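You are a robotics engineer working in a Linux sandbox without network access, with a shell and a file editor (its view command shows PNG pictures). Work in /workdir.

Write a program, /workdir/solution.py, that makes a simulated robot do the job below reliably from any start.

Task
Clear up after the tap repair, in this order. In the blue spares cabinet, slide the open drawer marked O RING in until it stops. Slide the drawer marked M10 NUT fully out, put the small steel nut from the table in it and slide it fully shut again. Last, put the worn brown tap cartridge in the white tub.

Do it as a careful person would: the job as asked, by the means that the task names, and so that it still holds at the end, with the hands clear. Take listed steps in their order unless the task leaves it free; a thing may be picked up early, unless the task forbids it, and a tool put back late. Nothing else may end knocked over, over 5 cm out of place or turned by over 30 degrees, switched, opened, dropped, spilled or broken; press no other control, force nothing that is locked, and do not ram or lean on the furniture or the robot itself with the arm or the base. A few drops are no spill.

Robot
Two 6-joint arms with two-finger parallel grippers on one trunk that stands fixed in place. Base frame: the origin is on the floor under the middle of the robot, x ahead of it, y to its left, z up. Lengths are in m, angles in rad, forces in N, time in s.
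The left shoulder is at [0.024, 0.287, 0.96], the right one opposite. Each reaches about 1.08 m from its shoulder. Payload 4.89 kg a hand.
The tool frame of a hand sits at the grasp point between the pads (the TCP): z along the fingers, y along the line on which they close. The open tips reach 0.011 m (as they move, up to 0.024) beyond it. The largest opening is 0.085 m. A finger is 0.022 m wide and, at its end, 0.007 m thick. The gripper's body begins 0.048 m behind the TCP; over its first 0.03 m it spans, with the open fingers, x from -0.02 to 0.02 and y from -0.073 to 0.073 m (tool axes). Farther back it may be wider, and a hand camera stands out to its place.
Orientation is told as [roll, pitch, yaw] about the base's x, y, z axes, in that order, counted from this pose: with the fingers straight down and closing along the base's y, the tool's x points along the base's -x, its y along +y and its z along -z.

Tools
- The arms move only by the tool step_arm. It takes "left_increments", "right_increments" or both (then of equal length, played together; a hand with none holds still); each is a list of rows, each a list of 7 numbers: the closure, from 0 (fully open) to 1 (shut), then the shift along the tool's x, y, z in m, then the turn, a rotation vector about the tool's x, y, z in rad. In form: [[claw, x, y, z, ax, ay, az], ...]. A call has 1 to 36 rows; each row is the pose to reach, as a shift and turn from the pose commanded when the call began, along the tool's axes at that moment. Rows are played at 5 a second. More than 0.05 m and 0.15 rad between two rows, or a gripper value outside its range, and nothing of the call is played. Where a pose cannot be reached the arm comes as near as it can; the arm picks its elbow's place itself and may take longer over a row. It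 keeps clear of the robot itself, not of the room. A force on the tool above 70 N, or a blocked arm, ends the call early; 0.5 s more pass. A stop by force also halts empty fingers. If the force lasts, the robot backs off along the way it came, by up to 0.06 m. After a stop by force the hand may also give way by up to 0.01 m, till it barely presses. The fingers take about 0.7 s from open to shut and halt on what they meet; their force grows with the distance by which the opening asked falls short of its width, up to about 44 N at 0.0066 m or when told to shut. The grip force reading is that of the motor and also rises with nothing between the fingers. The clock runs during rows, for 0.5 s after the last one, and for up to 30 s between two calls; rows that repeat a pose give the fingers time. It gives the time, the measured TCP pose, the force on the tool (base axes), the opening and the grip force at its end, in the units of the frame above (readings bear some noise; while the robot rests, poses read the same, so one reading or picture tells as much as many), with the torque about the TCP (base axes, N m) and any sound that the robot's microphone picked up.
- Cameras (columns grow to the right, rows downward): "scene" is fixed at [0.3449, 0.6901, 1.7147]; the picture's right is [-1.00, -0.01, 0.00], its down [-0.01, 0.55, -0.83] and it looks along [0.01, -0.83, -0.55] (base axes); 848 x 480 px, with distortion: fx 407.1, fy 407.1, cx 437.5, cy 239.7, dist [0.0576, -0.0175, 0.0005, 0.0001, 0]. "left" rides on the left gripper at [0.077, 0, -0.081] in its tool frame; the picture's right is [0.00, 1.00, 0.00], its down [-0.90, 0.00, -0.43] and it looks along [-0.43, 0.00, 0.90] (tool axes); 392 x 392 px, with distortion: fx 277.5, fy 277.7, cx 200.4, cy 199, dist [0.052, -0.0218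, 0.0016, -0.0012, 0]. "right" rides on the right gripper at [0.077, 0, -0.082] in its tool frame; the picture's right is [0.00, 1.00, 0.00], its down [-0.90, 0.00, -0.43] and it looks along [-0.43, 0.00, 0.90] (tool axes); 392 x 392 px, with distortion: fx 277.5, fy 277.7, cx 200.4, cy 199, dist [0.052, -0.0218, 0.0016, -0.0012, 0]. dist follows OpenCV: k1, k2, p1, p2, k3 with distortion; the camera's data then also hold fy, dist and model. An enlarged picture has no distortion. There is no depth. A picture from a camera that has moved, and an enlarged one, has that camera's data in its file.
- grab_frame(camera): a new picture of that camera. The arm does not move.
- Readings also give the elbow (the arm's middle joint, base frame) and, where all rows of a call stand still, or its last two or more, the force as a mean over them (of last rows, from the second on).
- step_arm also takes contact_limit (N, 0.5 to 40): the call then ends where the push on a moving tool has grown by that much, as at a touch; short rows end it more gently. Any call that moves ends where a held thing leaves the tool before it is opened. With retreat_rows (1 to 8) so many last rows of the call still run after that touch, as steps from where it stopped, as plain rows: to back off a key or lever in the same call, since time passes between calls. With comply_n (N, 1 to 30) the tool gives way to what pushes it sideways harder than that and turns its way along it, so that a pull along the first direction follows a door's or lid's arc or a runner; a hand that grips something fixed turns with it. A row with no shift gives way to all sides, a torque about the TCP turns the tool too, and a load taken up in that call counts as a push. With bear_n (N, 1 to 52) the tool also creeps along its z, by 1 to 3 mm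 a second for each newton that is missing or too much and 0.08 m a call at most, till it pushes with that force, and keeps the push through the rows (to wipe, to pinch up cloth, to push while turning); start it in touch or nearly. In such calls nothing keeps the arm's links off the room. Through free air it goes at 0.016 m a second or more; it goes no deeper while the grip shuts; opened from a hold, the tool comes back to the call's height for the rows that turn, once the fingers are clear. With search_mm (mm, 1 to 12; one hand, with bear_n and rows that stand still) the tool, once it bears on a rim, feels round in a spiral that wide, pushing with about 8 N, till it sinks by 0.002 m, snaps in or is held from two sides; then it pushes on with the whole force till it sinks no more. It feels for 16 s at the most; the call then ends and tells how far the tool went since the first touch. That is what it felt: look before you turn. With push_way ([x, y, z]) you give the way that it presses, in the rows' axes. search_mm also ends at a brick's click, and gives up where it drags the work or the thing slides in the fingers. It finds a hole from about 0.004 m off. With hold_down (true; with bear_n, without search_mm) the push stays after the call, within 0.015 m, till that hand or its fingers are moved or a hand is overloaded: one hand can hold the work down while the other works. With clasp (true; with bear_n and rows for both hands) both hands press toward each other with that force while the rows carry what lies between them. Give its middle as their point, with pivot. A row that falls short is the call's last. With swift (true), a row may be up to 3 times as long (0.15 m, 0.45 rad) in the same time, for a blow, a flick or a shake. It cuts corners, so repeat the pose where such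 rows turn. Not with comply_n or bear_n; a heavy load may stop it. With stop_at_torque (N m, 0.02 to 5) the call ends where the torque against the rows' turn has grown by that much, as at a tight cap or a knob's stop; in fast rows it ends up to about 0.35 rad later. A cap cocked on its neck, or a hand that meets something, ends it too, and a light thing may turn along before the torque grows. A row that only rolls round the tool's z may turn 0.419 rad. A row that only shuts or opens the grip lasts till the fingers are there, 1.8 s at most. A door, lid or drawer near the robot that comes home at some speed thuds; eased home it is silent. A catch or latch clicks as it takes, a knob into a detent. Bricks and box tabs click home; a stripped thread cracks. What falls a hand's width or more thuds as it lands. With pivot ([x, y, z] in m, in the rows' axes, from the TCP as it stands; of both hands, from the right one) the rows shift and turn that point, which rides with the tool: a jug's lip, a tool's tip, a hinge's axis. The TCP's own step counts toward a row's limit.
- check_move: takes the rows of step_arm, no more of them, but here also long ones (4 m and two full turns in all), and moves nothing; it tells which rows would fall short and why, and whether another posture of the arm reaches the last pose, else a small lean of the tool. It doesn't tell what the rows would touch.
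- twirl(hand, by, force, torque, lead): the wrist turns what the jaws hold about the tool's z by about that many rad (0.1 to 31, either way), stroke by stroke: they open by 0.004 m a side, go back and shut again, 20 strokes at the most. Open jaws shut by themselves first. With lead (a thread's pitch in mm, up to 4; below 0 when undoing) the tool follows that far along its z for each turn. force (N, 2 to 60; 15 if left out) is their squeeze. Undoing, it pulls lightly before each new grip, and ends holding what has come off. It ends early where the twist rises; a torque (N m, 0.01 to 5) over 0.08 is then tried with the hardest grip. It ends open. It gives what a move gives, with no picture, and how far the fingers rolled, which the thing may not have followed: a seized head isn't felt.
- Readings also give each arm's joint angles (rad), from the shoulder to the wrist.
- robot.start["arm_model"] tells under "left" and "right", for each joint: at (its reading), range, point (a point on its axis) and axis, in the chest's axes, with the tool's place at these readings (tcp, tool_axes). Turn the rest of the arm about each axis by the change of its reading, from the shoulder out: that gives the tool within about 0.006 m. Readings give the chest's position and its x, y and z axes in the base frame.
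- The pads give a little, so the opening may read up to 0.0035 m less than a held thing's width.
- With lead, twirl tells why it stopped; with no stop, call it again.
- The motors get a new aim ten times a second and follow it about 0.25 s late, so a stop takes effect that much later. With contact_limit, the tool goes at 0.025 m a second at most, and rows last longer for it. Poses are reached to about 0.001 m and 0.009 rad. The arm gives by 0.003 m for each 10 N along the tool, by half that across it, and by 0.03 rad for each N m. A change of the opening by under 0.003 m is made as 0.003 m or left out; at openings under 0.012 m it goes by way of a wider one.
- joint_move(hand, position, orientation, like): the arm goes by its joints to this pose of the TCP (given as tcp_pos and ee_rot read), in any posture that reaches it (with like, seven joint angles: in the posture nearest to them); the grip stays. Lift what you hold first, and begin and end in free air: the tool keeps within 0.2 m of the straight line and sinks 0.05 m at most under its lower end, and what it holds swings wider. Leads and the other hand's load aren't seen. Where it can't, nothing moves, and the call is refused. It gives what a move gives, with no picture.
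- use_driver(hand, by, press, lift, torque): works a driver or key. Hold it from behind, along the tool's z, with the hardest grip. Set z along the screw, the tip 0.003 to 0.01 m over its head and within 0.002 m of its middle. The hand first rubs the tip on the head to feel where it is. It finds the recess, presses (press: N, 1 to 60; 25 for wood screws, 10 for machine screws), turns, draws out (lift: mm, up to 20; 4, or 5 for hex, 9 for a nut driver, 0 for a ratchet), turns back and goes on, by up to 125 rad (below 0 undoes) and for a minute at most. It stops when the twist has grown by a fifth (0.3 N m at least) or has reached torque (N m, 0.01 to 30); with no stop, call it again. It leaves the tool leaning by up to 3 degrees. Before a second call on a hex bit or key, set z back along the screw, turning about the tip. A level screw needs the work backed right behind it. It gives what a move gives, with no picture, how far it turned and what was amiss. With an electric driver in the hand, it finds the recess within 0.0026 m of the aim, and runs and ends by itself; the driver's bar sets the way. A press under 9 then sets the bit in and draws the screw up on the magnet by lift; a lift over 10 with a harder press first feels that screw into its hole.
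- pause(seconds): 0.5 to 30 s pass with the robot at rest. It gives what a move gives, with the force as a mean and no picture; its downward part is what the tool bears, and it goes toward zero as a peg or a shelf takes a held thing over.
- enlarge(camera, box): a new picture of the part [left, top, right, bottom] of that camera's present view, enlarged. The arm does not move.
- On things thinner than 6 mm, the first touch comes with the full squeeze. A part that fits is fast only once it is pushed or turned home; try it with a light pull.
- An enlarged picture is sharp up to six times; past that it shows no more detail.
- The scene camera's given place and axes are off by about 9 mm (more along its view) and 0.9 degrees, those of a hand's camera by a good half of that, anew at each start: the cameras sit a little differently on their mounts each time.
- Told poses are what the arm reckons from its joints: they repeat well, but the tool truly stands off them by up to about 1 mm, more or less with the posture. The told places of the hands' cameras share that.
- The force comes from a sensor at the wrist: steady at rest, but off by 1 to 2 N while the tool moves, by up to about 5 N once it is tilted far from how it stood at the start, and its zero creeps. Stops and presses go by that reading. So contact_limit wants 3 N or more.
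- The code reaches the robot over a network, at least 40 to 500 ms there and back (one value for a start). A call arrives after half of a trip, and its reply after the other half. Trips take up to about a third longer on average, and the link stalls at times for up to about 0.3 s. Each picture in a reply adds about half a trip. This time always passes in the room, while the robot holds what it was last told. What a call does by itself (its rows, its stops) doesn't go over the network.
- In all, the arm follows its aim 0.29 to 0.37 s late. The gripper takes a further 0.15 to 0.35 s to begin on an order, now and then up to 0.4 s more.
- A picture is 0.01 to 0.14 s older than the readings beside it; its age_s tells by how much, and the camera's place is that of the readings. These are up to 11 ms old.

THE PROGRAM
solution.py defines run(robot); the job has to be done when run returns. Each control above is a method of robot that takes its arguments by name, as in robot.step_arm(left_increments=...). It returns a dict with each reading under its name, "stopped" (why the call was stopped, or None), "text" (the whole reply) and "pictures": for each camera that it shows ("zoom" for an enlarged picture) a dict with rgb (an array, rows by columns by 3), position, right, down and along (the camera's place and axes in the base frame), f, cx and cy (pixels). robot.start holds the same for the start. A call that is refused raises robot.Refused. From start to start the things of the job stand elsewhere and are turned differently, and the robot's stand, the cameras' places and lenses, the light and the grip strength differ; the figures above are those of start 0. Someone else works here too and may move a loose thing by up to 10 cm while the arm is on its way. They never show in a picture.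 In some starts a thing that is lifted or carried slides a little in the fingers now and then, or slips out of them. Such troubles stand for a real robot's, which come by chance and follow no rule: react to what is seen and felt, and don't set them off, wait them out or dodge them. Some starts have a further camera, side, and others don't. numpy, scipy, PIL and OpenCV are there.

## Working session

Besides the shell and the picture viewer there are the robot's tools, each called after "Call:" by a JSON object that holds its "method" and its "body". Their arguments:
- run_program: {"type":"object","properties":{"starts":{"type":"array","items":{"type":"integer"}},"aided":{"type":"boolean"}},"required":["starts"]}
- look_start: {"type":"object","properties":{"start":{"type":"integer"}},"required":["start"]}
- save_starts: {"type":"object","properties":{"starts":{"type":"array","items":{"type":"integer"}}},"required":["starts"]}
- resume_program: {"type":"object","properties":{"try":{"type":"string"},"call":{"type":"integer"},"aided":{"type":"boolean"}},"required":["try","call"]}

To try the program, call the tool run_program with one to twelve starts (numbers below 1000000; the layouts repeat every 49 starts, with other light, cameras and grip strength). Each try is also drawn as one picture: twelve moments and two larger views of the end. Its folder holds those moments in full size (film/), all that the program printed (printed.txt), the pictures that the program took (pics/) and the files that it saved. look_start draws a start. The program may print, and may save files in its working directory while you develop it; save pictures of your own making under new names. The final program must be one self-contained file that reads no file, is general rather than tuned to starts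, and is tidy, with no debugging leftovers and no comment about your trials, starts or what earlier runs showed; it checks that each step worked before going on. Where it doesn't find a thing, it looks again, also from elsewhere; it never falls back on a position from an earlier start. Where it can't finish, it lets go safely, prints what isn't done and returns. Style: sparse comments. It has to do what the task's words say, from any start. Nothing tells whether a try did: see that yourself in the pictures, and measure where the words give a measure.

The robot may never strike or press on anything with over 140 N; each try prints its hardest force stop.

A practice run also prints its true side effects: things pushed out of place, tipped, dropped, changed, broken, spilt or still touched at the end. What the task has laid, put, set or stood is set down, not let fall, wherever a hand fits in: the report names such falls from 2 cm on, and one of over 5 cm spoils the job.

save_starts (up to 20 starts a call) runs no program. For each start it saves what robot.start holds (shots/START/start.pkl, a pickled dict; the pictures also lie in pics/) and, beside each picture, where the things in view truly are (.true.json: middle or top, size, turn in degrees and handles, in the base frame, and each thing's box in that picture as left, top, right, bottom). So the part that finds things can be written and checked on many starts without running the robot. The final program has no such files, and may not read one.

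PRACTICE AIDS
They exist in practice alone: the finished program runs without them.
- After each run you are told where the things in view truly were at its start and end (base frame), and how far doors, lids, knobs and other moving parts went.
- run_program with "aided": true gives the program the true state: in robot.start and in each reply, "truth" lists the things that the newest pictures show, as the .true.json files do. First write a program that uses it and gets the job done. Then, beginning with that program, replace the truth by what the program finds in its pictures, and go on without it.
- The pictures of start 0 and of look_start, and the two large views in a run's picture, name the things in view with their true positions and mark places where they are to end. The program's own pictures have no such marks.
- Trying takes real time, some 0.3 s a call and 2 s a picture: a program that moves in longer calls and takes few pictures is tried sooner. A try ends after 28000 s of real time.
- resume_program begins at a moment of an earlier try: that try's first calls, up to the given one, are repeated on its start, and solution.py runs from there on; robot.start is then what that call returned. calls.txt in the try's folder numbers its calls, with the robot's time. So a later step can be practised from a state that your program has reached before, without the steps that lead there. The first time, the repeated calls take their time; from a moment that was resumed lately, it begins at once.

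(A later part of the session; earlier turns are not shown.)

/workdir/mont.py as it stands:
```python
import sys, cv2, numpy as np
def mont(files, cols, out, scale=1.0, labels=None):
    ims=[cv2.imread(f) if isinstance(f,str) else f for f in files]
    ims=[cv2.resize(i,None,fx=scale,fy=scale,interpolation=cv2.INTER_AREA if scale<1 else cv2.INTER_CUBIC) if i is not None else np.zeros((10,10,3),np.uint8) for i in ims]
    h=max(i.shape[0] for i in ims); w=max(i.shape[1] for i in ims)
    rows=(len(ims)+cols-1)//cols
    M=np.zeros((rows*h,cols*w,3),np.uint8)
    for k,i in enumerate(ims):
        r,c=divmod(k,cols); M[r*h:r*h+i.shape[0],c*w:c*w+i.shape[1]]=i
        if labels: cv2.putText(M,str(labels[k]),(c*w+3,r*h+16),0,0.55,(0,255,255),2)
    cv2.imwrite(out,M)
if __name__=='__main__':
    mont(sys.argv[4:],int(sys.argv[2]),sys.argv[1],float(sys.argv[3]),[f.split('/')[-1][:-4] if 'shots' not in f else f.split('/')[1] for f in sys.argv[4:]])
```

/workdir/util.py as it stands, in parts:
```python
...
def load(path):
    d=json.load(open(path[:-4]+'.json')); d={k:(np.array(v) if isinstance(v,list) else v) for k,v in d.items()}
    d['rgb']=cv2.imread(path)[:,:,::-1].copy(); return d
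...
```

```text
truly, at the end (base frame, m): O ring drawer middle [0.619, 0.2, 1.133], slid to 0.0004 (shut 0.0, open 0.12); M10 nut drawer middle [0.499, 0.07, 1.224], slid to 0.12 (shut 0.0, open 0.12); steel nut middle [0.41, -0.022, 0.882], turned 93.0 degrees; M10 nut drawer top [0.52, 0.07, 1.203], turned -90.0 degrees; worn tap cartridge middle [0.285, 0.109, 0.891], turned -83.0 degrees; food tub middle [0.293, -0.029, 0.912], turned 169.0 degrees; adjustable spanner middle [0.4, 0.35, 0.888], turned -96.0 degrees; fibre washer drawer middle [0.619, 0.07, 1.133], slid to 0.0 (shut 0.0, open 0.12); O ring seal middle [0.616, 0.2, 1.114], turned -141.0 degrees; battery charger middle [0.585, -0.04, 0.91], turned -90.0 degrees; drain seal drawer middle [0.619, -0.06, 1.133], slid to 0.0 (shut 0.0, open 0.12); O ring seal middle [0.662, 0.17, 1.114], turned -121.0 degrees; battery charger cord middle [0.667, 0.105, 0.901]; O ring seal middle [0.665, 0.198, 1.114], turned -136.0 degrees; M8 nut drawer middle [0.619, 0.2, 1.224], slid to 0.0 (shut 0.0, open 0.12); hose washer drawer middle [0.619, 0.33, 1.133], slid to 0.0 (shut 0.0, open 0.12)
truly, parts that move: O ring drawer slides from 0 (shut) to 120 (open) mm: 120 at the start, 0.4 to 120 on the way, 0.4 at the end; M10 nut drawer slides from 0 (shut) to 120 (open) mm: 0 at the start, 0 to 120 on the way, 120 at the end; table foot drawer slides from 0 (shut) to 120 (open) mm: 0 at the start, 0 to 0 on the way, 0 at the end; spray rose drawer slides from 0 (shut) to 120 (open) mm: 0 at the start, 0 to 0 on the way, 0 at the end; rack clip drawer slides from 0 (shut) to 120 (open) mm: 0 at the start, 0 to 0 on the way, 0 at the end; wall plug drawer slides from 0 (shut) to 120 (open) mm: 0 at the start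, 0 to 0 on the way, 0 at the end; 13 A fuse drawer slides from 0 (shut) to 120 (open) mm: 0 at the start, 0 to 0 on the way, 0 at the end; rinse jet drawer slides from 0 (shut) to 120 (open) mm: 0 at the start, 0 to 0 on the way, 0 at the end
left [np.float64(0.35799999999999993), np.float64(0.07), 1.27] [0.3579 0.091  1.296 ] None : [[1.0, 0.0, 0.0], [0.0, 1.0, 0.0], [0.0, 0.0, 1.0]]

start 17: the program ran to its end; ended at 79 s after 48 calls; force stops 0; side effects: none; picture: runs/006_start17/film.png
truly, at the start (base frame, m): O ring drawer middle [0.549, 0.15, 1.133], slid to 0.12 (shut 0.0, open 0.12); M10 nut drawer middle [0.669, 0.02, 1.224], slid to 0.0 (shut 0.0, open 0.12); steel nut middle [0.487, 0.034, 0.882], turned 87.0 degrees; worn tap cartridge middle [0.418, 0.013, 0.891], turned -179.0 degrees; food tub middle [0.398, -0.086, 0.912], turned 2.0 degrees; table foot drawer middle [0.669, -0.11, 1.406], slid to 0.0 (shut 0.0, open 0.12); wall plug drawer middle [0.669, 0.15, 1.406], slid to 0.0 (shut 0.0, open 0.12); spray rose drawer middle [0.669, -0.11, 1.315], slid to 0.0 (shut 0.0, open 0.12); 13 A fuse drawer middle [0.669, 0.28, 1.406], slid to 0.0 (shut 0.0, open 0.12); rack clip drawer middle [0.669, 0.02, 1.406], slid to 0.0 (shut 0.0, open 0.12); wash jet drawer middle [0.669, 0.15, 1.315], slid to 0.0 (shut 0.0, open 0.12); cold cartridge drawer middle [0.669, 0.28, 1.315], slid to 0.0 (shut 0.0, open 0.12); rinse jet drawer middle [0.669, 0.02, 1.315], slid to 0.0 (shut 0.0, open 0.12); 13 A fuse middle [0.714, 0.247, 1.389], turned -84.0 degrees; cold tap cartridge middle [0.685, 0.251, 1.306], turned 0.0 degrees; gland nut drawer middle [0.669, -0.11, 1.224], slid to 0.0 (shut 0.0, open 0.12)
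truly, at the end (base frame, m): O ring drawer middle [0.669, 0.15, 1.133], slid to 0.0 (shut 0.0, open 0.12); M10 nut drawer middle [0.549, 0.02, 1.224], slid to 0.12 (shut 0.0, open 0.12); steel nut middle [0.487, 0.034, 0.882], turned 87.0 degrees; M10 nut drawer top [0.57, 0.02, 1.203], turned -90.0 degrees; worn tap cartridge middle [0.418, 0.013, 0.891], turned -179.0 degrees; food tub middle [0.398, -0.086, 0.912], turned 2.0 degrees; M10 nut middle [0.595, -0.007, 1.207], turned -120.0 degrees; adjustable spanner middle [0.45, 0.3, 0.888], turned -96.0 degrees; battery charger middle [0.635, -0.09, 0.91], turned -90.0 degrees; fibre washer drawer middle [0.669, 0.02, 1.133], slid to 0.0 (shut 0.0, open 0.12); drain seal drawer middle [0.669, -0.11, 1.133], slid to 0.0 (shut 0.0, open 0.12); O ring seal middle [0.662, 0.181, 1.114], turned -144.0 degrees; battery charger cord middle [0.717, 0.055, 0.901]; cross screwdriver middle [0.34, 0.37, 0.895], turned -82.0 degrees; gland nut drawer middle [0.669, -0.11, 1.224], slid to 0.0 (shut 0.0, open 0.12); M8 nut drawer middle [0.669, 0.15, 1.224], slid to 0.0 (shut 0.0, open 0.12)
truly, parts that move: O ring drawer slides from 0 (shut) to 120 (open) mm: 120 at the start, 0 to 120 on the way, 0 at the end; M10 nut drawer slides from 0 (shut) to 120 (open) mm: 0 at the start, 0 to 120 on the way, 120 at the end; table foot drawer slides from 0 (shut) to 120 (open) mm: 0 at the start, 0 to 0 on the way, 0 at the end; wall plug drawer slides from 0 (shut) to 120 (open) mm: 0 at the start, 0 to 0 on the way, 0 at the end; spray rose drawer slides from 0 (shut) to 120 (open) mm: 0 at the start, 0 to 0 on the way, 0 at the end; 13 A fuse drawer slides from 0 (shut) to 120 (open) mm: 0 at the start, 0 to 0 on the way, 0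 at the end; rack clip drawer slides from 0 (shut) to 120 (open) mm: 0 at the start, 0 to 0 on the way, 0 at the end; wash jet drawer slides from 0 (shut) to 120 (open) mm: 0 at the start, 0 to 0 on the way, 0 at the end

start 18: the program ran to its end; ended at 70 s after 48 calls; force stops 0; side effects: none; picture: runs/006_start18/film.png
truly, at the start (base frame, m): O ring drawer middle [0.449, 0.15, 1.133], slid to 0.12 (shut 0.0, open 0.12); M10 nut drawer middle [0.569, 0.02, 1.224], slid to 0.0 (shut 0.0, open 0.12); steel nut middle [0.193, 0.037, 0.882], turned 177.0 degrees; worn tap cartridge middle [0.256, 0.206, 0.891], turned 37.0 degrees; food tub middle [0.312, -0.062, 0.912], turned -3.0 degrees; gland nut drawer middle [0.569, -0.11, 1.224], slid to 0.0 (shut 0.0, open 0.12); spray rose drawer middle [0.569, -0.11, 1.315], slid to 0.0 (shut 0.0, open 0.12); drain seal drawer middle [0.569, -0.11, 1.133], slid to 0.0 (shut 0.0, open 0.12); wall plug drawer middle [0.569, 0.15, 1.406], slid to 0.0 (shut 0.0, open 0.12); table foot drawer middle [0.569, -0.11, 1.406], slid to 0.0 (shut 0.0, open 0.12); 13 A fuse drawer middle [0.569, 0.28, 1.406], slid to 0.0 (shut 0.0, open 0.12); wash jet drawer middle [0.569, 0.15, 1.315], slid to 0.0 (shut 0.0, open 0.12); cold cartridge drawer middle [0.569, 0.28, 1.315], slid to 0.0 (shut 0.0, open 0.12); rack clip drawer middle [0.569, 0.02, 1.406], slid to 0.0 (shut 0.0, open 0.12); cold tap cartridge middle [0.585, 0.251, 1.306], turned 0.0 degrees; rinse jet drawer middle [0.569, 0.02, 1.315], slid to 0.0 (shut 0.0, open 0.12)
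truly, at the end (base frame, m): O ring drawer middle [0.569, 0.15, 1.133], slid to 0.0 (shut 0.0, open 0.12); M10 nut drawer middle [0.449, 0.02, 1.224], slid to 0.12 (shut 0.0, open 0.12); steel nut middle [0.193, 0.037, 0.882], turned 177.0 degrees; M10 nut drawer top [0.47, 0.02, 1.203], turned -90.0 degrees; worn tap cartridge middle [0.256, 0.206, 0.891], turned 37.0 degrees; food tub middle [0.312, -0.062, 0.912], turned -3.0 degrees; adjustable spanner middle [0.35, 0.3, 0.888], turned -96.0 degrees; cross screwdriver middle [0.24, 0.37, 0.895], turned -82.0 degrees; M10 nut middle [0.443, 0.019, 1.207], turned -133.0 degrees; hose washer drawer middle [0.569, 0.28, 1.133], slid to 0.0 (shut 0.0, open 0.12); M10 nut middle [0.495, 0.019, 1.207], turned -47.0 degrees; table foot drawer middle [0.569, -0.11, 1.406], slid to 0.0 (shut 0.0, open 0.12); M10 nut middle [0.495, -0.007, 1.207], turned -120.0 degrees; M8 nut drawer middle [0.569, 0.15, 1.224], slid to 0.0 (shut 0.0, open 0.12); M6 nut drawer middle [0.569, 0.28, 1.224], slid to 0.0 (shut 0.0, open 0.12); fibre washer drawer middle [0.569, 0.02, 1.133], slid to 0.0 (shut 0.0, open 0.12)
truly, parts that move: O ring drawer slides from 0 (shut) to 120 (open) mm: 120 at the start, 0 to 120 on the way, 0 at the end; M10 nut drawer slides from 0 (shut) to 120 (open) mm: 0 at the start, 0 to 120 on the way, 120 at the end; gland nut drawer slides from 0 (shut) to 120 (open) mm: 0 at the start, 0 to 0 on the way, 0 at the end; spray rose drawer slides from 0 (shut) to 120 (open) mm: 0 at the start, 0 to 0 on the way, 0 at the end; drain seal drawer slides from 0 (shut) to 120 (open) mm: 0 at the start, 0 to 0 on the way, 0 at the end; wall plug drawer slides from 0 (shut) to 120 (open) mm: 0 at the start, 0 to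 0 on the way, 0 at the end; table foot drawer slides from 0 (shut) to 120 (open) mm: 0 at the start, 0 to 0 on the way, 0 at the end; 13 A fuse drawer slides from 0 (shut) to 120 (open) mm: 0 at the start, 0 to 0 on the way, 0 at the end
left [np.float64(0.308), np.float64(0.12), 1.3] [0.3076 0.1084 1.2996] None : [[1.0, 0.0, 0.0], [0.0, 1.0, 0.0], [0.0, 0.0, 1.0]]
left [np.float64(0.308), np.float64(0.01999999999999999), 1.27] [0.3083 0.0522 1.3108] None : [[1.0, 0.0, 0.0], [0.0, 1.0, 0.0], [0.0, 0.0, 1.0]]

start 31: the program ran to its end; ended at 74 s after 48 calls; force stops 0; side effects: none; picture: runs/006_start31/film.png
truly, at the start (base frame, m): O ring drawer middle [0.549, 0.1, 1.133], slid to 0.12 (shut 0.0, open 0.12); M10 nut drawer middle [0.669, -0.03, 1.224], slid to 0.0 (shut 0.0, open 0.12); steel nut middle [0.339, -0.121, 0.882], turned -137.0 degrees; worn tap cartridge middle [0.445, 0.066, 0.891], turned 66.0 degrees; food tub middle [0.46, -0.142, 0.912], turned -87.0 degrees; wall plug drawer middle [0.669, 0.1, 1.406], slid to 0.0 (shut 0.0, open 0.12); table foot drawer middle [0.669, -0.16, 1.406], slid to 0.0 (shut 0.0, open 0.12); 13 A fuse drawer middle [0.669, 0.23, 1.406], slid to 0.0 (shut 0.0, open 0.12); wash jet drawer middle [0.669, 0.1, 1.315], slid to 0.0 (shut 0.0, open 0.12); rack clip drawer middle [0.669, -0.03, 1.406], slid to 0.0 (shut 0.0, open 0.12); spray rose drawer middle [0.669, -0.16, 1.315], slid to 0.0 (shut 0.0, open 0.12); cold cartridge drawer middle [0.669, 0.23, 1.315], slid to 0.0 (shut 0.0, open 0.12); rinse jet drawer middle [0.669, -0.03, 1.315], slid to 0.0 (shut 0.0, open 0.12); 5 A fuse drawer middle [0.669, 0.36, 1.406], slid to 0.0 (shut 0.0, open 0.12); M8 nut drawer middle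 [0.669, 0.1, 1.224], slid to 0.0 (shut 0.0, open 0.12); O ring seal middle [0.542, 0.131, 1.114], turned -144.0 degrees
truly, at the end (base frame, m): O ring drawer middle [0.669, 0.1, 1.133], slid to 0.0009 (shut 0.0, open 0.12); M10 nut drawer middle [0.55, -0.03, 1.224], slid to 0.1194 (shut 0.0, open 0.12); steel nut middle [0.339, -0.121, 0.882], turned -137.0 degrees; M10 nut drawer top [0.571, -0.03, 1.203], turned -90.0 degrees; worn tap cartridge middle [0.445, 0.066, 0.891], turned 66.0 degrees; food tub middle [0.46, -0.142, 0.912], turned -87.0 degrees; adjustable spanner middle [0.45, 0.25, 0.888], turned -96.0 degrees; cross screwdriver middle [0.34, 0.32, 0.895], turned -82.0 degrees; fibre washer drawer middle [0.669, -0.03, 1.133], slid to 0.0 (shut 0.0, open 0.12); battery charger middle [0.635, -0.14, 0.91], turned -90.0 degrees; hose washer drawer middle [0.669, 0.23, 1.133], slid to 0.0 (shut 0.0, open 0.12); M8 nut drawer middle [0.669, 0.1, 1.224], slid to 0.0 (shut 0.0, open 0.12); battery charger cord middle [0.717, 0.005, 0.901]; drain seal drawer middle [0.669, -0.16, 1.133], slid to 0.0 (shut 0.0, open 0.12); M6 nut drawer middle [0.669, 0.23, 1.224], slid to 0.0 (shut 0.0, open 0.12); battery charger plug middle [0.775, 0.03, 1.01], turned -90.0 degrees
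truly, parts that move: O ring drawer slides from 0 (shut) to 120 (open) mm: 120 at the start, 0.9 to 120 on the way, 0.9 at the end; M10 nut drawer slides from 0 (shut) to 120 (open) mm: 0 at the start, 0 to 119.4 on the way, 119.4 at the end; wall plug drawer slides from 0 (shut) to 120 (open) mm: 0 at the start, 0 to 0 on the way, 0 at the end; table foot drawer slides from 0 (shut) to 120 (open) mm: 0 at the start, 0 to 0 on the way, 0 at the end; 13 A fuse drawer slides from 0 (shut) to 120 (open) mm: 0 at the start, 0 to 0 on the way, 0 at the end; wash jet drawer slides from 0 (shut) to 120 (open) mm: 0 at the start, 0 to 0 on the way, 0 at the end; rack clip drawer slides from 0 (shut) to 120 (open) mm: 0 at the start, 0 to 0 on the way, 0 at the end; spray rose drawer slides from 0 (shut) to 120 (open) mm: 0 at the start, 0 to 0 on the way, 0 at the end
left [np.float64(0.408), np.float64(-0.03), 1.27] [ 0.4074 -0.0068  1.3013] None : [[1.0, 0.0, 0.0], [0.0, 1.0, 0.0001], [0.0, -0.0001, 1.0]]

start 40: the program ran to its end; ended at 62 s after 48 calls; force stops 0; side effects: none; picture: runs/006_start40/film.png
truly, at the start (base frame, m): O ring drawer middle [0.749, 0.1, 1.133], slid to 0.12 (shut 0.0, open 0.12); M10 nut drawer middle [0.869, -0.03, 1.224], slid to 0.0 (shut 0.0, open 0.12); steel nut middle [0.682, 0.111, 0.882], turned -157.0 degrees; worn tap cartridge middle [0.678, 0.011, 0.891], turned -165.0 degrees; food tub middle [0.604, -0.138, 0.912], turned 176.0 degrees
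truly, at the end (base frame, m): O ring drawer middle [0.868, 0.1, 1.133], slid to 0.0013 (shut 0.0, open 0.12); M10 nut drawer middle [0.749, -0.03, 1.224], slid to 0.12 (shut 0.0, open 0.12); steel nut middle [0.682, 0.111, 0.882], turned -157.0 degrees; M10 nut drawer top [0.77, -0.03, 1.203], turned -90.0 degrees; worn tap cartridge middle [0.678, 0.011, 0.891], turned -165.0 degrees; food tub middle [0.604, -0.138, 0.912], turned 176.0 degrees; adjustable spanner middle [0.65, 0.25, 0.888], turned -96.0 degrees; M10 nut middle [0.795, -0.031, 1.207], turned -47.0 degrees; M10 nut middle [0.795, -0.057, 1.207], turned -120.0 degrees; fibre washer drawer middle [0.869, -0.03, 1.133], slid to 0.0 (shut 0.0, open 0.12); cross screwdriver middle [0.54, 0.32, 0.895], turned -82.0 degrees; battery charger middle [0.835, -0.14, 0.91], turned -90.0 degrees; drain seal drawer middle [0.869, -0.16, 1.133], slid to 0.0 (shut 0.0, open 0.12); battery charger cord middle [0.917, 0.005, 0.901]; M8 nut drawer middle [0.869, 0.1, 1.224], slid to 0.0 (shut 0.0, open 0.12); O ring seal middle [0.914, 0.127, 1.114], turned -8.0 degrees
truly, parts that move: O ring drawer slides from 0 (shut) to 120 (open) mm: 120 at the start, 1.3 to 120 on the way, 1.3 at the end; M10 nut drawer slides from 0 (shut) to 120 (open) mm: 0 at the start, 0 to 120 on the way, 120 at the end; rinse jet drawer slides from 0 (shut) to 120 (open) mm: 0 at the start, 0 to 0 on the way, 0 at the end; rack clip drawer slides from 0 (shut) to 120 (open) mm: 0 at the start, 0 to 0 on the way, 0 at the end; wash jet drawer slides from 0 (shut) to 120 (open) mm: 0 at the start, 0 to 0 on the way, 0 at the end; M8 nut drawer slides from 0 (shut) to 120 (open) mm: 0 at the start, 0 to 0 on the way, 0 at the end; spray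 rose drawer slides from 0 (shut) to 120 (open) mm: 0 at the start, 0 to 0 on the way, 0 at the end; wall plug drawer slides from 0 (shut) to 120 (open) mm: 0 at the start, 0 to 0 on the way, 0 at the end

start 43: the program ran to its end; ended at 71 s after 48 calls; force stops 0; side effects: none; picture: runs/006_start43/film.png
truly, at the start (base frame, m): O ring drawer middle [0.749, 0.1, 1.133], slid to 0.12 (shut 0.0, open 0.12); M10 nut drawer middle [0.869, -0.03, 1.224], slid to 0.0 (shut 0.0, open 0.12); steel nut middle [0.62, -0.051, 0.882], turned 178.0 degrees; worn tap cartridge middle [0.533, -0.042, 0.891], turned -12.0 degrees; food tub middle [0.64, -0.16, 0.912], turned -90.0 degrees
truly, at the end (base frame, m): O ring drawer middle [0.869, 0.1, 1.133], slid to 0.0 (shut 0.0, open 0.12); M10 nut drawer middle [0.75, -0.03, 1.224], slid to 0.1194 (shut 0.0, open 0.12); steel nut middle [0.62, -0.051, 0.882], turned 178.0 degrees; M10 nut drawer top [0.771, -0.03, 1.203], turned -90.0 degrees; worn tap cartridge middle [0.533, -0.042, 0.891], turned -12.0 degrees; food tub middle [0.64, -0.16, 0.912], turned -90.0 degrees; M10 nut middle [0.743, -0.032, 1.207], turned -133.0 degrees; M10 nut middle [0.795, -0.057, 1.207], turned -120.0 degrees; adjustable spanner middle [0.65, 0.25, 0.888], turned -96.0 degrees; battery charger middle [0.835, -0.14, 0.91], turned -90.0 degrees; fibre washer drawer middle [0.869, -0.03, 1.133], slid to 0.0 (shut 0.0, open 0.12); drain seal drawer middle [0.869, -0.16, 1.133], slid to 0.0 (shut 0.0, open 0.12); battery charger cord middle [0.917, 0.005, 0.901]; cross screwdriver middle [0.54, 0.32, 0.895], turned -82.0 degrees; gland nut drawer middle [0.869, -0.16, 1.224], slid to 0.0 (shut 0.0,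 open 0.12); M8 nut drawer middle [0.869, 0.1, 1.224], slid to 0.0 (shut 0.0, open 0.12)
truly, parts that move: O ring drawer slides from 0 (shut) to 120 (open) mm: 120 at the start, 0 to 120 on the way, 0 at the end; M10 nut drawer slides from 0 (shut) to 120 (open) mm: 0 at the start, 0 to 119.4 on the way, 119.4 at the end; rinse jet drawer slides from 0 (shut) to 120 (open) mm: 0 at the start, 0 to 0 on the way, 0 at the end; rack clip drawer slides from 0 (shut) to 120 (open) mm: 0 at the start, 0 to 0 on the way, 0 at the end; wash jet drawer slides from 0 (shut) to 120 (open) mm: 0 at the start, 0 to 0 on the way, 0 at the end; M8 nut drawer slides from 0 (shut) to 120 (open) mm: 0 at the start, 0 to 0 on the way, 0 at the end; spray rose drawer slides from 0 (shut) to 120 (open) mm: 0 at the start, 0 to 0 on the way, 0 at the end; wall plug drawer slides from 0 (shut) to 120 (open) mm: 0 at the start, 0 to 0 on the way, 0 at the end
```

```bash
cd /workdir; cat > show.py <<'E'
import sys,pickle,glob
from mont import mont
def logs(run): return {int(f.split('start')[1].split('/')[0]):pickle.load(open(f,'rb')) for f in sorted(glob.glob(f'runs/{run}_start*/log.pkl'))}
if __name__=='__main__':
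    L=logs(sys.argv[1]); ims=[];lab=[]
    for s in (sorted(L) if sys.argv[2]=='all' else map(int,sys.argv[2].split(','))):
        for l in L[s]:
            if l['tag'] in sys.argv[3].split(','): ims.append(l['pic']['rgb'][:,:,::-1].copy()); lab.append(f"{s} {l['tag']}")
    mont(ims,int(sys.argv[4]),sys.argv[6] if len(sys.argv)>6 else 'v/a.png',float(sys.argv[5]),lab)
E
python3 show.py 006 5,40 cab0,cab1,cab2,cab3,cab4,drawer,zdrawer,tab0,tab1,tab2 5 0.85; python3 show.py 006 all znut,zcart 6 0.7 v/b.png
```

```text
(no output)
```

View /workdir/v/a.png

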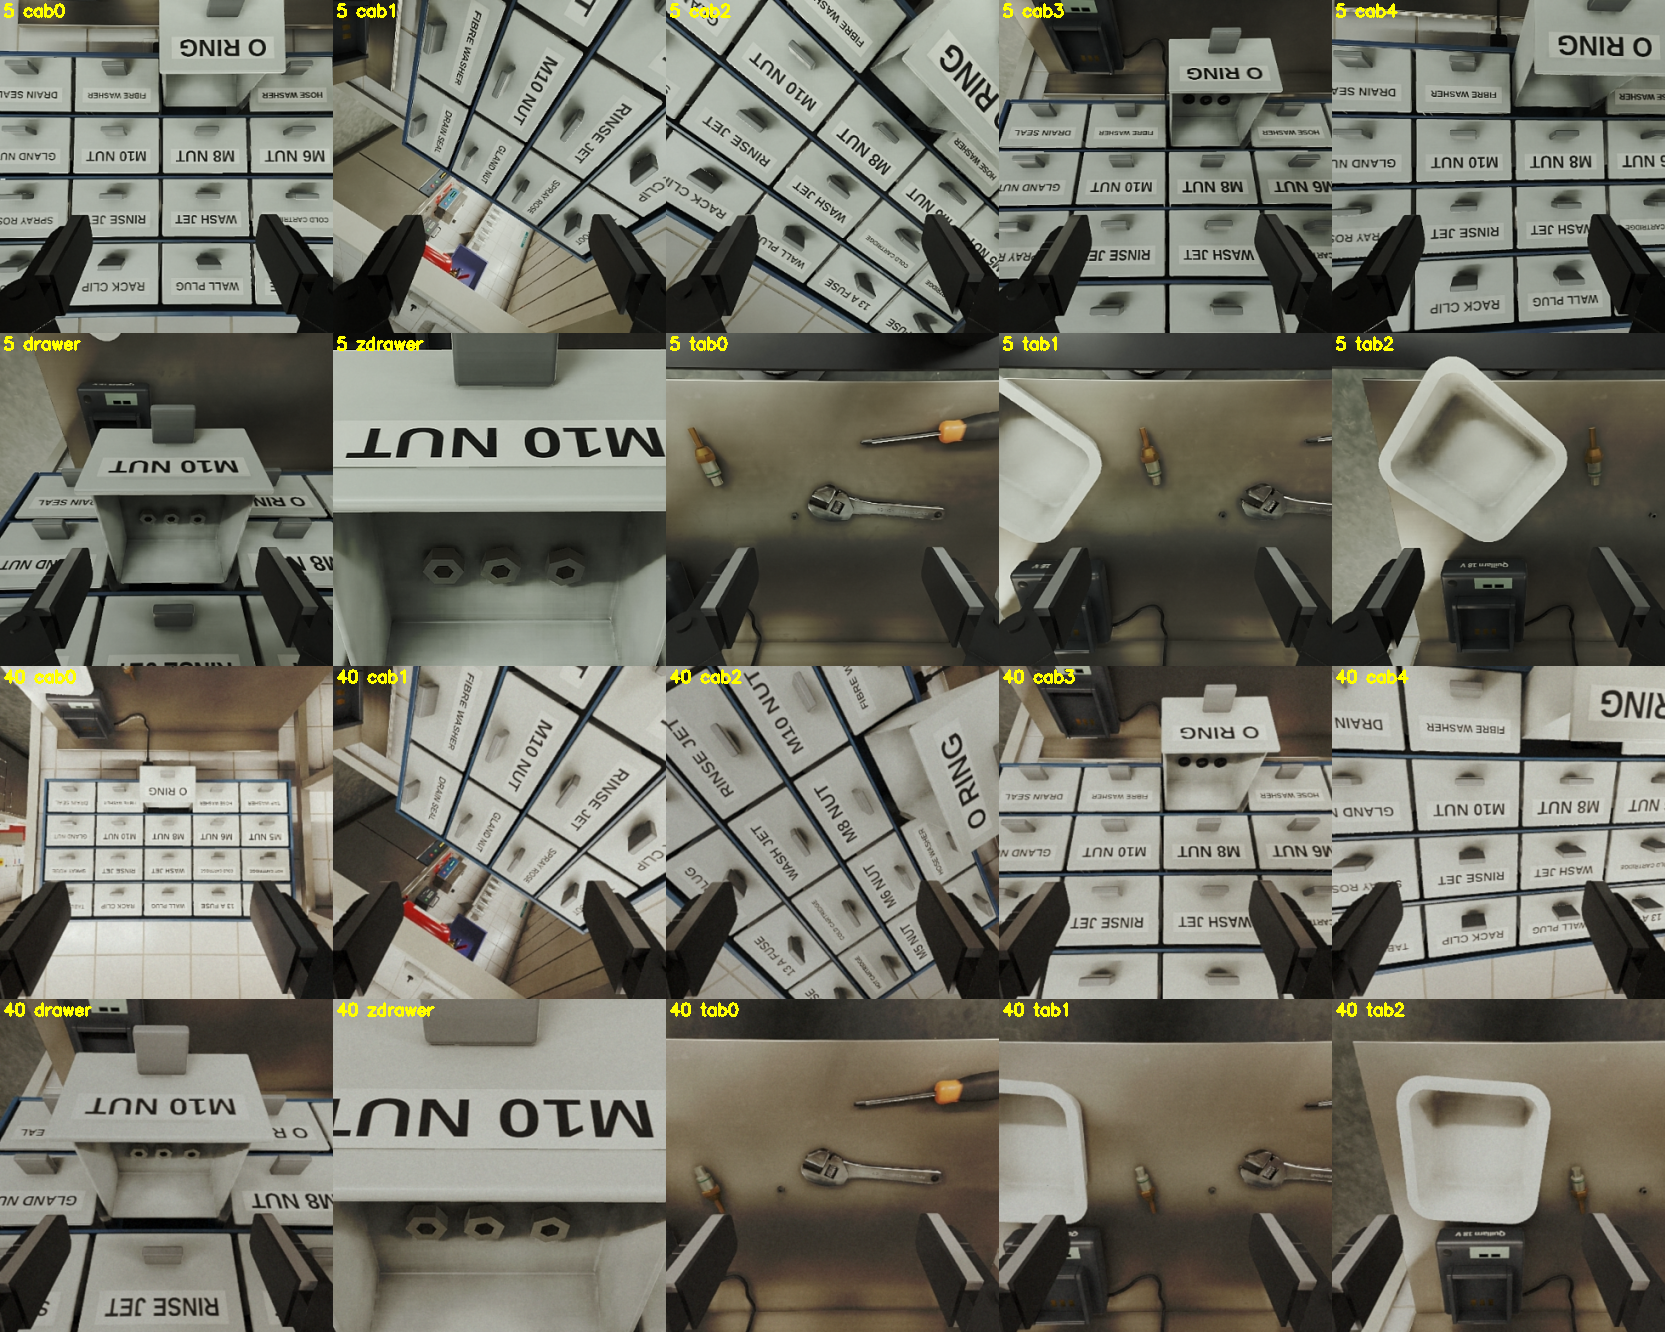

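View /workdir/v/b.png

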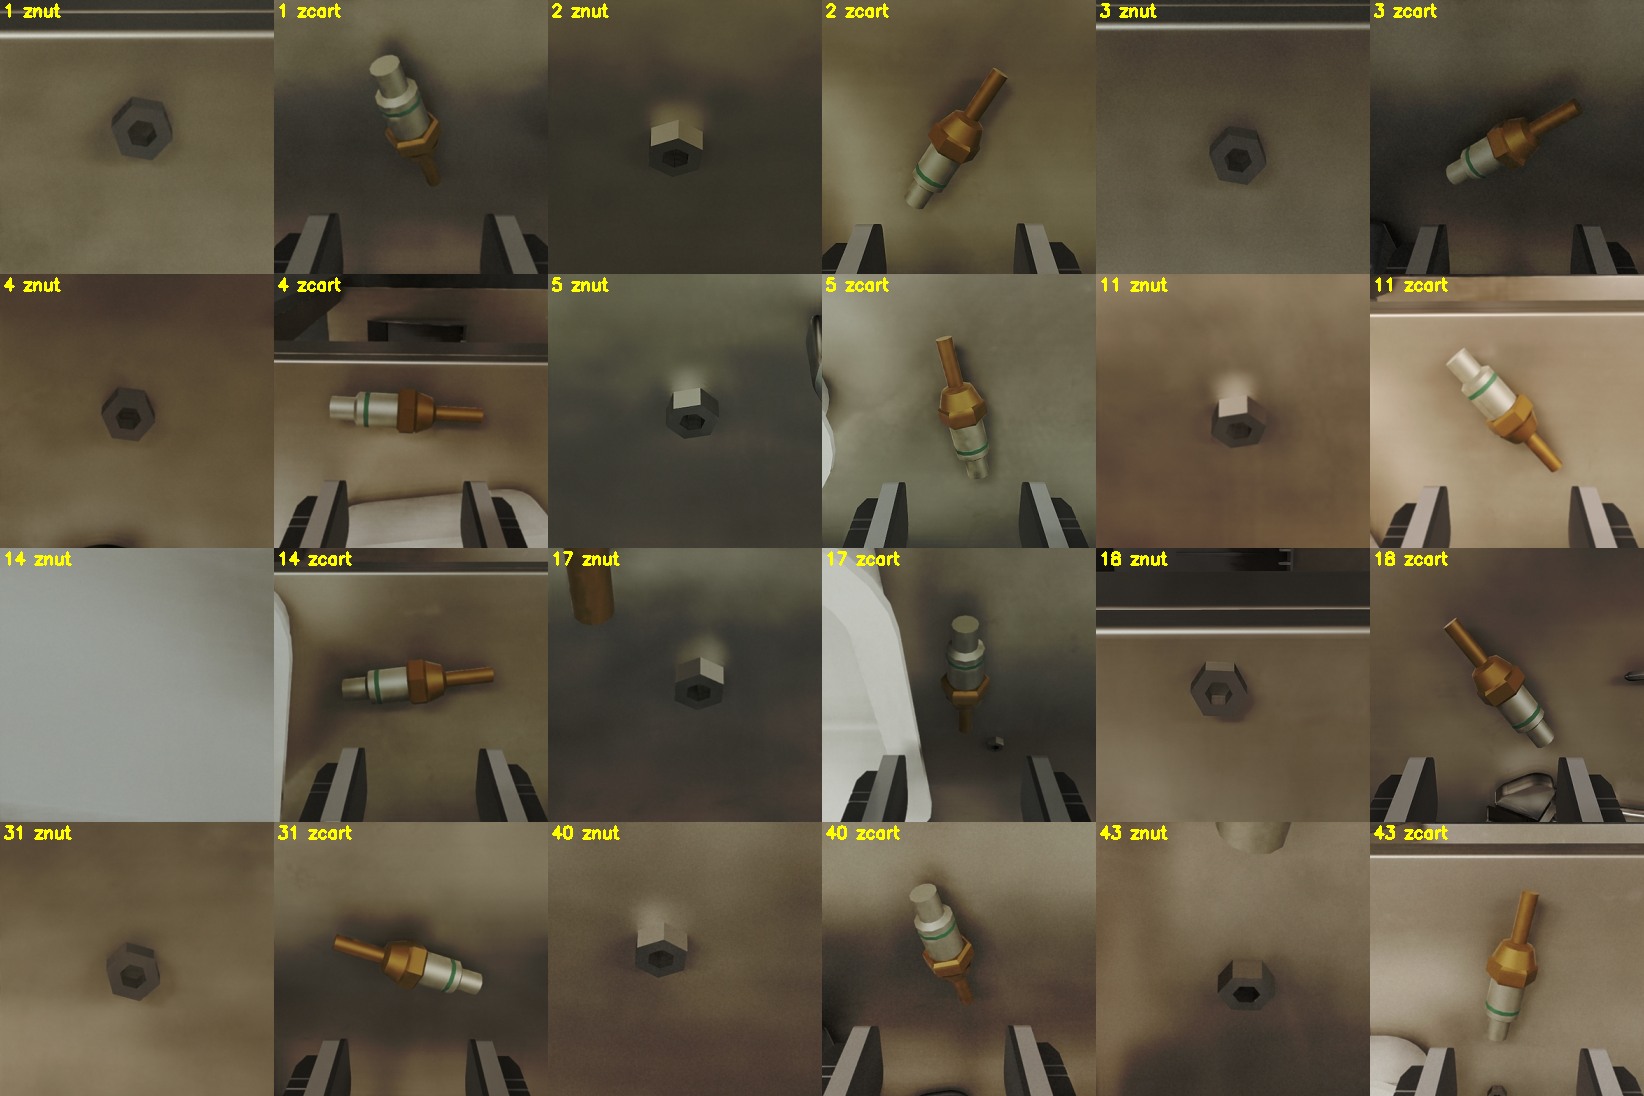

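```bash
cd /workdir; mkdir -p src; cat > src/vis0.py <<'E'
import cv2
import numpy as np
from scipy.optimize import least_squares
from scipy.spatial.transform import Rotation
X, Y, Z = np.eye(3)
FRONT = np.array([0.124, 0.082]); PITCH = np.array([0.130, 0.091])
def turn(v): return Rotation.from_rotvec(v).as_matrix()

class View:
    def __init__(self, picture, tool, lens=np.zeros(6)):
        self.rgb = picture["rgb"]
        self.tool = tool
        self.told = np.array(picture["position"], float)
        self.told_axes = np.array([picture[k] for k in ("right", "down", "along")], float).T
        self.focal = np.array([picture["f"], picture.get("fy", picture["f"])])
        self.centre = np.array([picture["cx"], picture["cy"]])
        self.dist = np.array(picture.get("dist", np.zeros(5)), float)
        self.correct(lens)

    def correct(self, lens):
        R = self.tool[1]
        self.eye = self.told + R @ lens[:3]
        self.axes = turn(R @ lens[3:]) @ self.told_axes

    def project(self, points):
        c = (points - self.eye) @ self.axes
        x, y = np.moveaxis(np.clip(c[..., :2] / np.maximum(c[..., 2:], 1e-4), -1.5, 1.5), -1, 0)
        k1, k2, p1, p2 = self.dist[:4]
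        r = x * x + y * y
        k = 1 + k1 * r + k2 * r * r
        bent = [x * k + 2 * p1 * x * y + p2 * (r + 2 * x * x), y * k + 2 * p2 * x * y + p1 * (r + 2 * y * y)]
        return np.stack(bent, -1) * self.focal + self.centre

    def flatten(self, centre, right, down, size, step):
        u, v = (np.arange(-round(s / step / 2), round(s / step / 2) + 1) * step for s in size)
        points = centre + u[None, :, None] * right + v[:, None, None] * down
        where = self.project(points).astype(np.float32)
        image = cv2.remap(self.rgb, where, None, cv2.INTER_CUBIC, borderMode=cv2.BORDER_REPLICATE)
        seen = cv2.remap(np.ones(self.rgb.shape[:2],np.uint8), where, None, cv2.INTER_NEAREST)
        return image.astype(np.float32), seen > 0, points

def find_fronts(view, centre, size, yaw=0.0):
    R = turn(Z * yaw); step = 0.001
    image, seen, points = view.flatten(centre, -R[:, 1], -Z, size, step)
    red = cv2.GaussianBlur(image[..., 0], (0, 0), 0.8) * seen
    white = cv2.blur(cv2.dilate(red, np.ones((25, 25), np.uint8)), (25, 25))
    rim = cv2.dilate((~np.pad(seen[1:-1,1:-1],1)).astype(np.uint8), np.ones((5, 5), np.uint8))
    found = []
    for level in (0.55, 0.68, 0.8):
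        mask = cv2.morphologyEx((red > level * white).astype(np.uint8), cv2.MORPH_OPEN, np.ones((3, 3), np.uint8))
        for contour in cv2.findContours(mask, cv2.RETR_LIST, cv2.CHAIN_APPROX_NONE)[0]:
            if len(contour) < 150 or rim[contour[:, 0, 1], contour[:, 0, 0]].any():
                continue
            (u, v), sides, _ = cv2.minAreaRect(contour)
            w, h = max(sides) + 1, min(sides) + 1
            x,y,bw,bh=cv2.boundingRect(contour)
            if abs(w / h * FRONT[1] / FRONT[0] - 1) > 0.08 or bw<bh or cv2.contourArea(cv2.convexHull(contour)) < 0.93 * w * h or cv2.contourArea(contour)<0.8*w*h:
                continue
            p = points[0, 0] - step * (u * R[:, 1] + v * Z)
            if all(np.linalg.norm(p - q) > 0.02 for q, *_ in found):
                found.append((p, w * step, h*step, level))
    return found
E
cat > t2.py <<'E'
import sys; sys.path.insert(0,'src')
from vis0 import *
from show import logs
np.set_printoptions(precision=4,suppress=True,linewidth=150)
L=logs('006'); 
import pickle
OUT={}
for s,log in L.items():
    V=[View(l['pic'],l['pose']) for l in log if l['tag'].startswith('cab')]
    o=np.array(log[0]['truth']['O ring drawer']['handles'][0]); m=o+[0.12,-0.13,0.091]; org=m+[0.015,0,0.016]
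    f=find_fronts(V[0],V[0].eye+X*0.45,(0.7,0.7))
    d=np.median([0.45*FRONT[0]/w for p,w,*_ in f])
    obs=[];sz=[]
    for i,v in enumerate(V):
        for p,w,h,lv in find_fronts(v,org+[0,0.13,0.045],(0.72,0.44)):
            if abs(w-FRONT[0])<0.007 and abs(h-FRONT[1])<0.006:
                cell=np.round((p-org)[1:]/PITCH); obs.append((i,cell,v.project(p))); sz.append((w,h))
    def res(x):
        for v in V: v.correct(x[4:])
        r=[V[i].project(x[:3]+turn(Z*x[3])@np.r_[0,c*PITCH])-px for i,c,px in obs]
        return np.r_[np.ravel(r),x[4:7]/0.004*0.3,x[7:]/0.007*0.3]
    r=least_squares(res,np.r_[org,np.zeros(7)],loss='soft_l1',f_scale=0.4,x_scale=0.001)
    print(s,len(f),'d err %.4f'%(V[0].told[0]+d-org[0]),np.bincount([o[0] for o in obs]),(r.x[:3]-org)*1000,'yaw %.2f'%np.degrees(r.x[3]),(r.x[4:7]*1000).round(1),np.degrees(r.x[7:]).round(2),'rms %.2f'%np.sqrt(np.mean(r.fun**2)),np.median(sz,0))
    OUT[s]=r.x
pickle.dump(OUT,open('cal006.pkl','wb'))
E
python3 t2.py
```

```text
1 12 d err -0.0240 [5 3 2 0 1] [4.6703 0.8524 0.9211] yaw -0.02 [-8.3 -0.3 19.1] [ 0.21 -0.46 -0.09] rms 0.35 [0.131 0.087]
11 9 d err -0.0032 [9 4 5 5 6] [3.6487 0.2222 1.2914] yaw 0.19 [ 0.4 -0.   2.9] [0.27 0.03 0.26] rms 0.43 [0.126 0.083]
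14 9 d err 0.0060 [9 4 6 5 5] [2.8001 0.1275 1.5055] yaw 0.08 [ 3.6 -2.7 -7.3] [ 0.34 -0.46 -0.48] rms 0.33 [0.122 0.081]
17 12 d err -0.0006 [12  4  6  5  5] [ 1.8748 -0.981   0.1912] yaw -0.14 [ 3.1 -1.1 -2.8] [ 0.58 -0.46 -0.23] rms 0.31 [0.123  0.0817]
18 6 d err -0.0034 [6 4 4 5 4] [ 3.1074 -0.6236  0.861 ] yaw 0.06 [-0.2  1.4  4.3] [-0.3  -0.06 -0.3 ] rms 0.28 [0.125 0.082]
2 7 d err -0.0130 [7 1 3 4 4] [1.8594 0.0413 0.8311] yaw 0.03 [-0.1  2.2 11.8] [-0.11 -0.31  0.26] rms 0.30 [0.128 0.085]
3 11 d err -0.0069 [11  5  5  4  6] [ 2.5258 -0.4826  1.057 ] yaw -0.06 [ 1.1 -1.1  8.4] [-0.05 -0.08 -0.1 ] rms 0.32 [0.127 0.083]
31 7 d err -0.0011 [7 4 5 4 6] [ 2.9237 -0.1103  2.1245] yaw -0.03 [3.1 1.5 2.5] [ 0.19 -0.5  -0.09] rms 0.27 [0.124 0.082]
4 10 d err 0.0023 [10  5  6  4  5] [ 2.8436 -0.1082  1.4486] yaw 0.05 [ 2.8  0.3 -5.3] [-0.26 -0.13 -0.57] rms 0.22 [0.1222 0.0813]
40 15 d err -0.0167 [15  5  5  4  5] [ 2.7805 -0.4448 -0.3872] yaw -0.15 [-2.7  4.1  3.8] [-0.33  0.16 -0.04] rms 0.29 [0.1265 0.084 ]
43 14 d err -0.0099 [13  5  4  4  6] [2.7512 0.0403 1.6369] yaw -0.03 [ 1.4 -2.   7.5] [ 0.2   0.19 -0.18] rms 0.22 [0.127  0.0843]
5 6 d err 0.0054 [6 5 4 4 5] [ 2.9073 -0.154   1.6462] yaw -0.19 [ 2.7 -1.9 -4.4] [-0.23 -0.25  0.02] rms 0.22 [0.122 0.08 ]
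```

```bash
cd /workdir; cat > t3.py <<'E'
import sys; sys.path.insert(0,'src')
from vis0 import *
from show import logs
from mont import mont
import pickle
L=logs('006'); C=pickle.load(open('cal006.pkl','rb'))
acc={'m':[],'o':[]}
ims=[];lab=[]
for s,log in L.items():
    x=C[s]; g={l['tag']:View(l['pic'],l['pose'],x[4:]) for l in log if l['tag']!='side'}
    for t in ('cab3','cab4'):
        acc['m'].append(g[t].flatten(x[:3],-Y,-Z,(0.14,0.1),0.00025)[0])
    acc['o'].append(g['cab3'].flatten(x[:3]+[-0.12,0.13,-0.091],-Y,-Z,(0.14,0.1),0.00025)[0])
    T=log[-1]['truth']
    for tag,name,z,size in (('znutfar','steel nut',0.885,0.04),('znut','steel nut',0.885,0.04),('zcartfar','worn tap cartridge',0.891,0.12)):
        if tag not in g: ims.append(np.zeros((10,10,3),np.uint8)); lab.append(''); continue
        c=np.array(T[name]['centre']); c[2]=z
        im=g[tag].flatten(c,-Y,-X,(size,size),size/180)[0].astype(np.uint8)[:,:,::-1].copy(); im[90,80:100:3]=im[80:100:3,90]=(0,0,255); ims.append(im); lab.append(f'{s} {tag}')
m=np.mean(acc['m'],0);o=np.mean(acc['o'],0)
np.savez('labels.npz',m=m,o=o)
mont([m.astype(np.uint8),o.astype(np.uint8)],2,'v/a.png')
mont(ims,9,'v/b.png',1,lab)
E
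python3 t3.py
```

```text
(no output)
```

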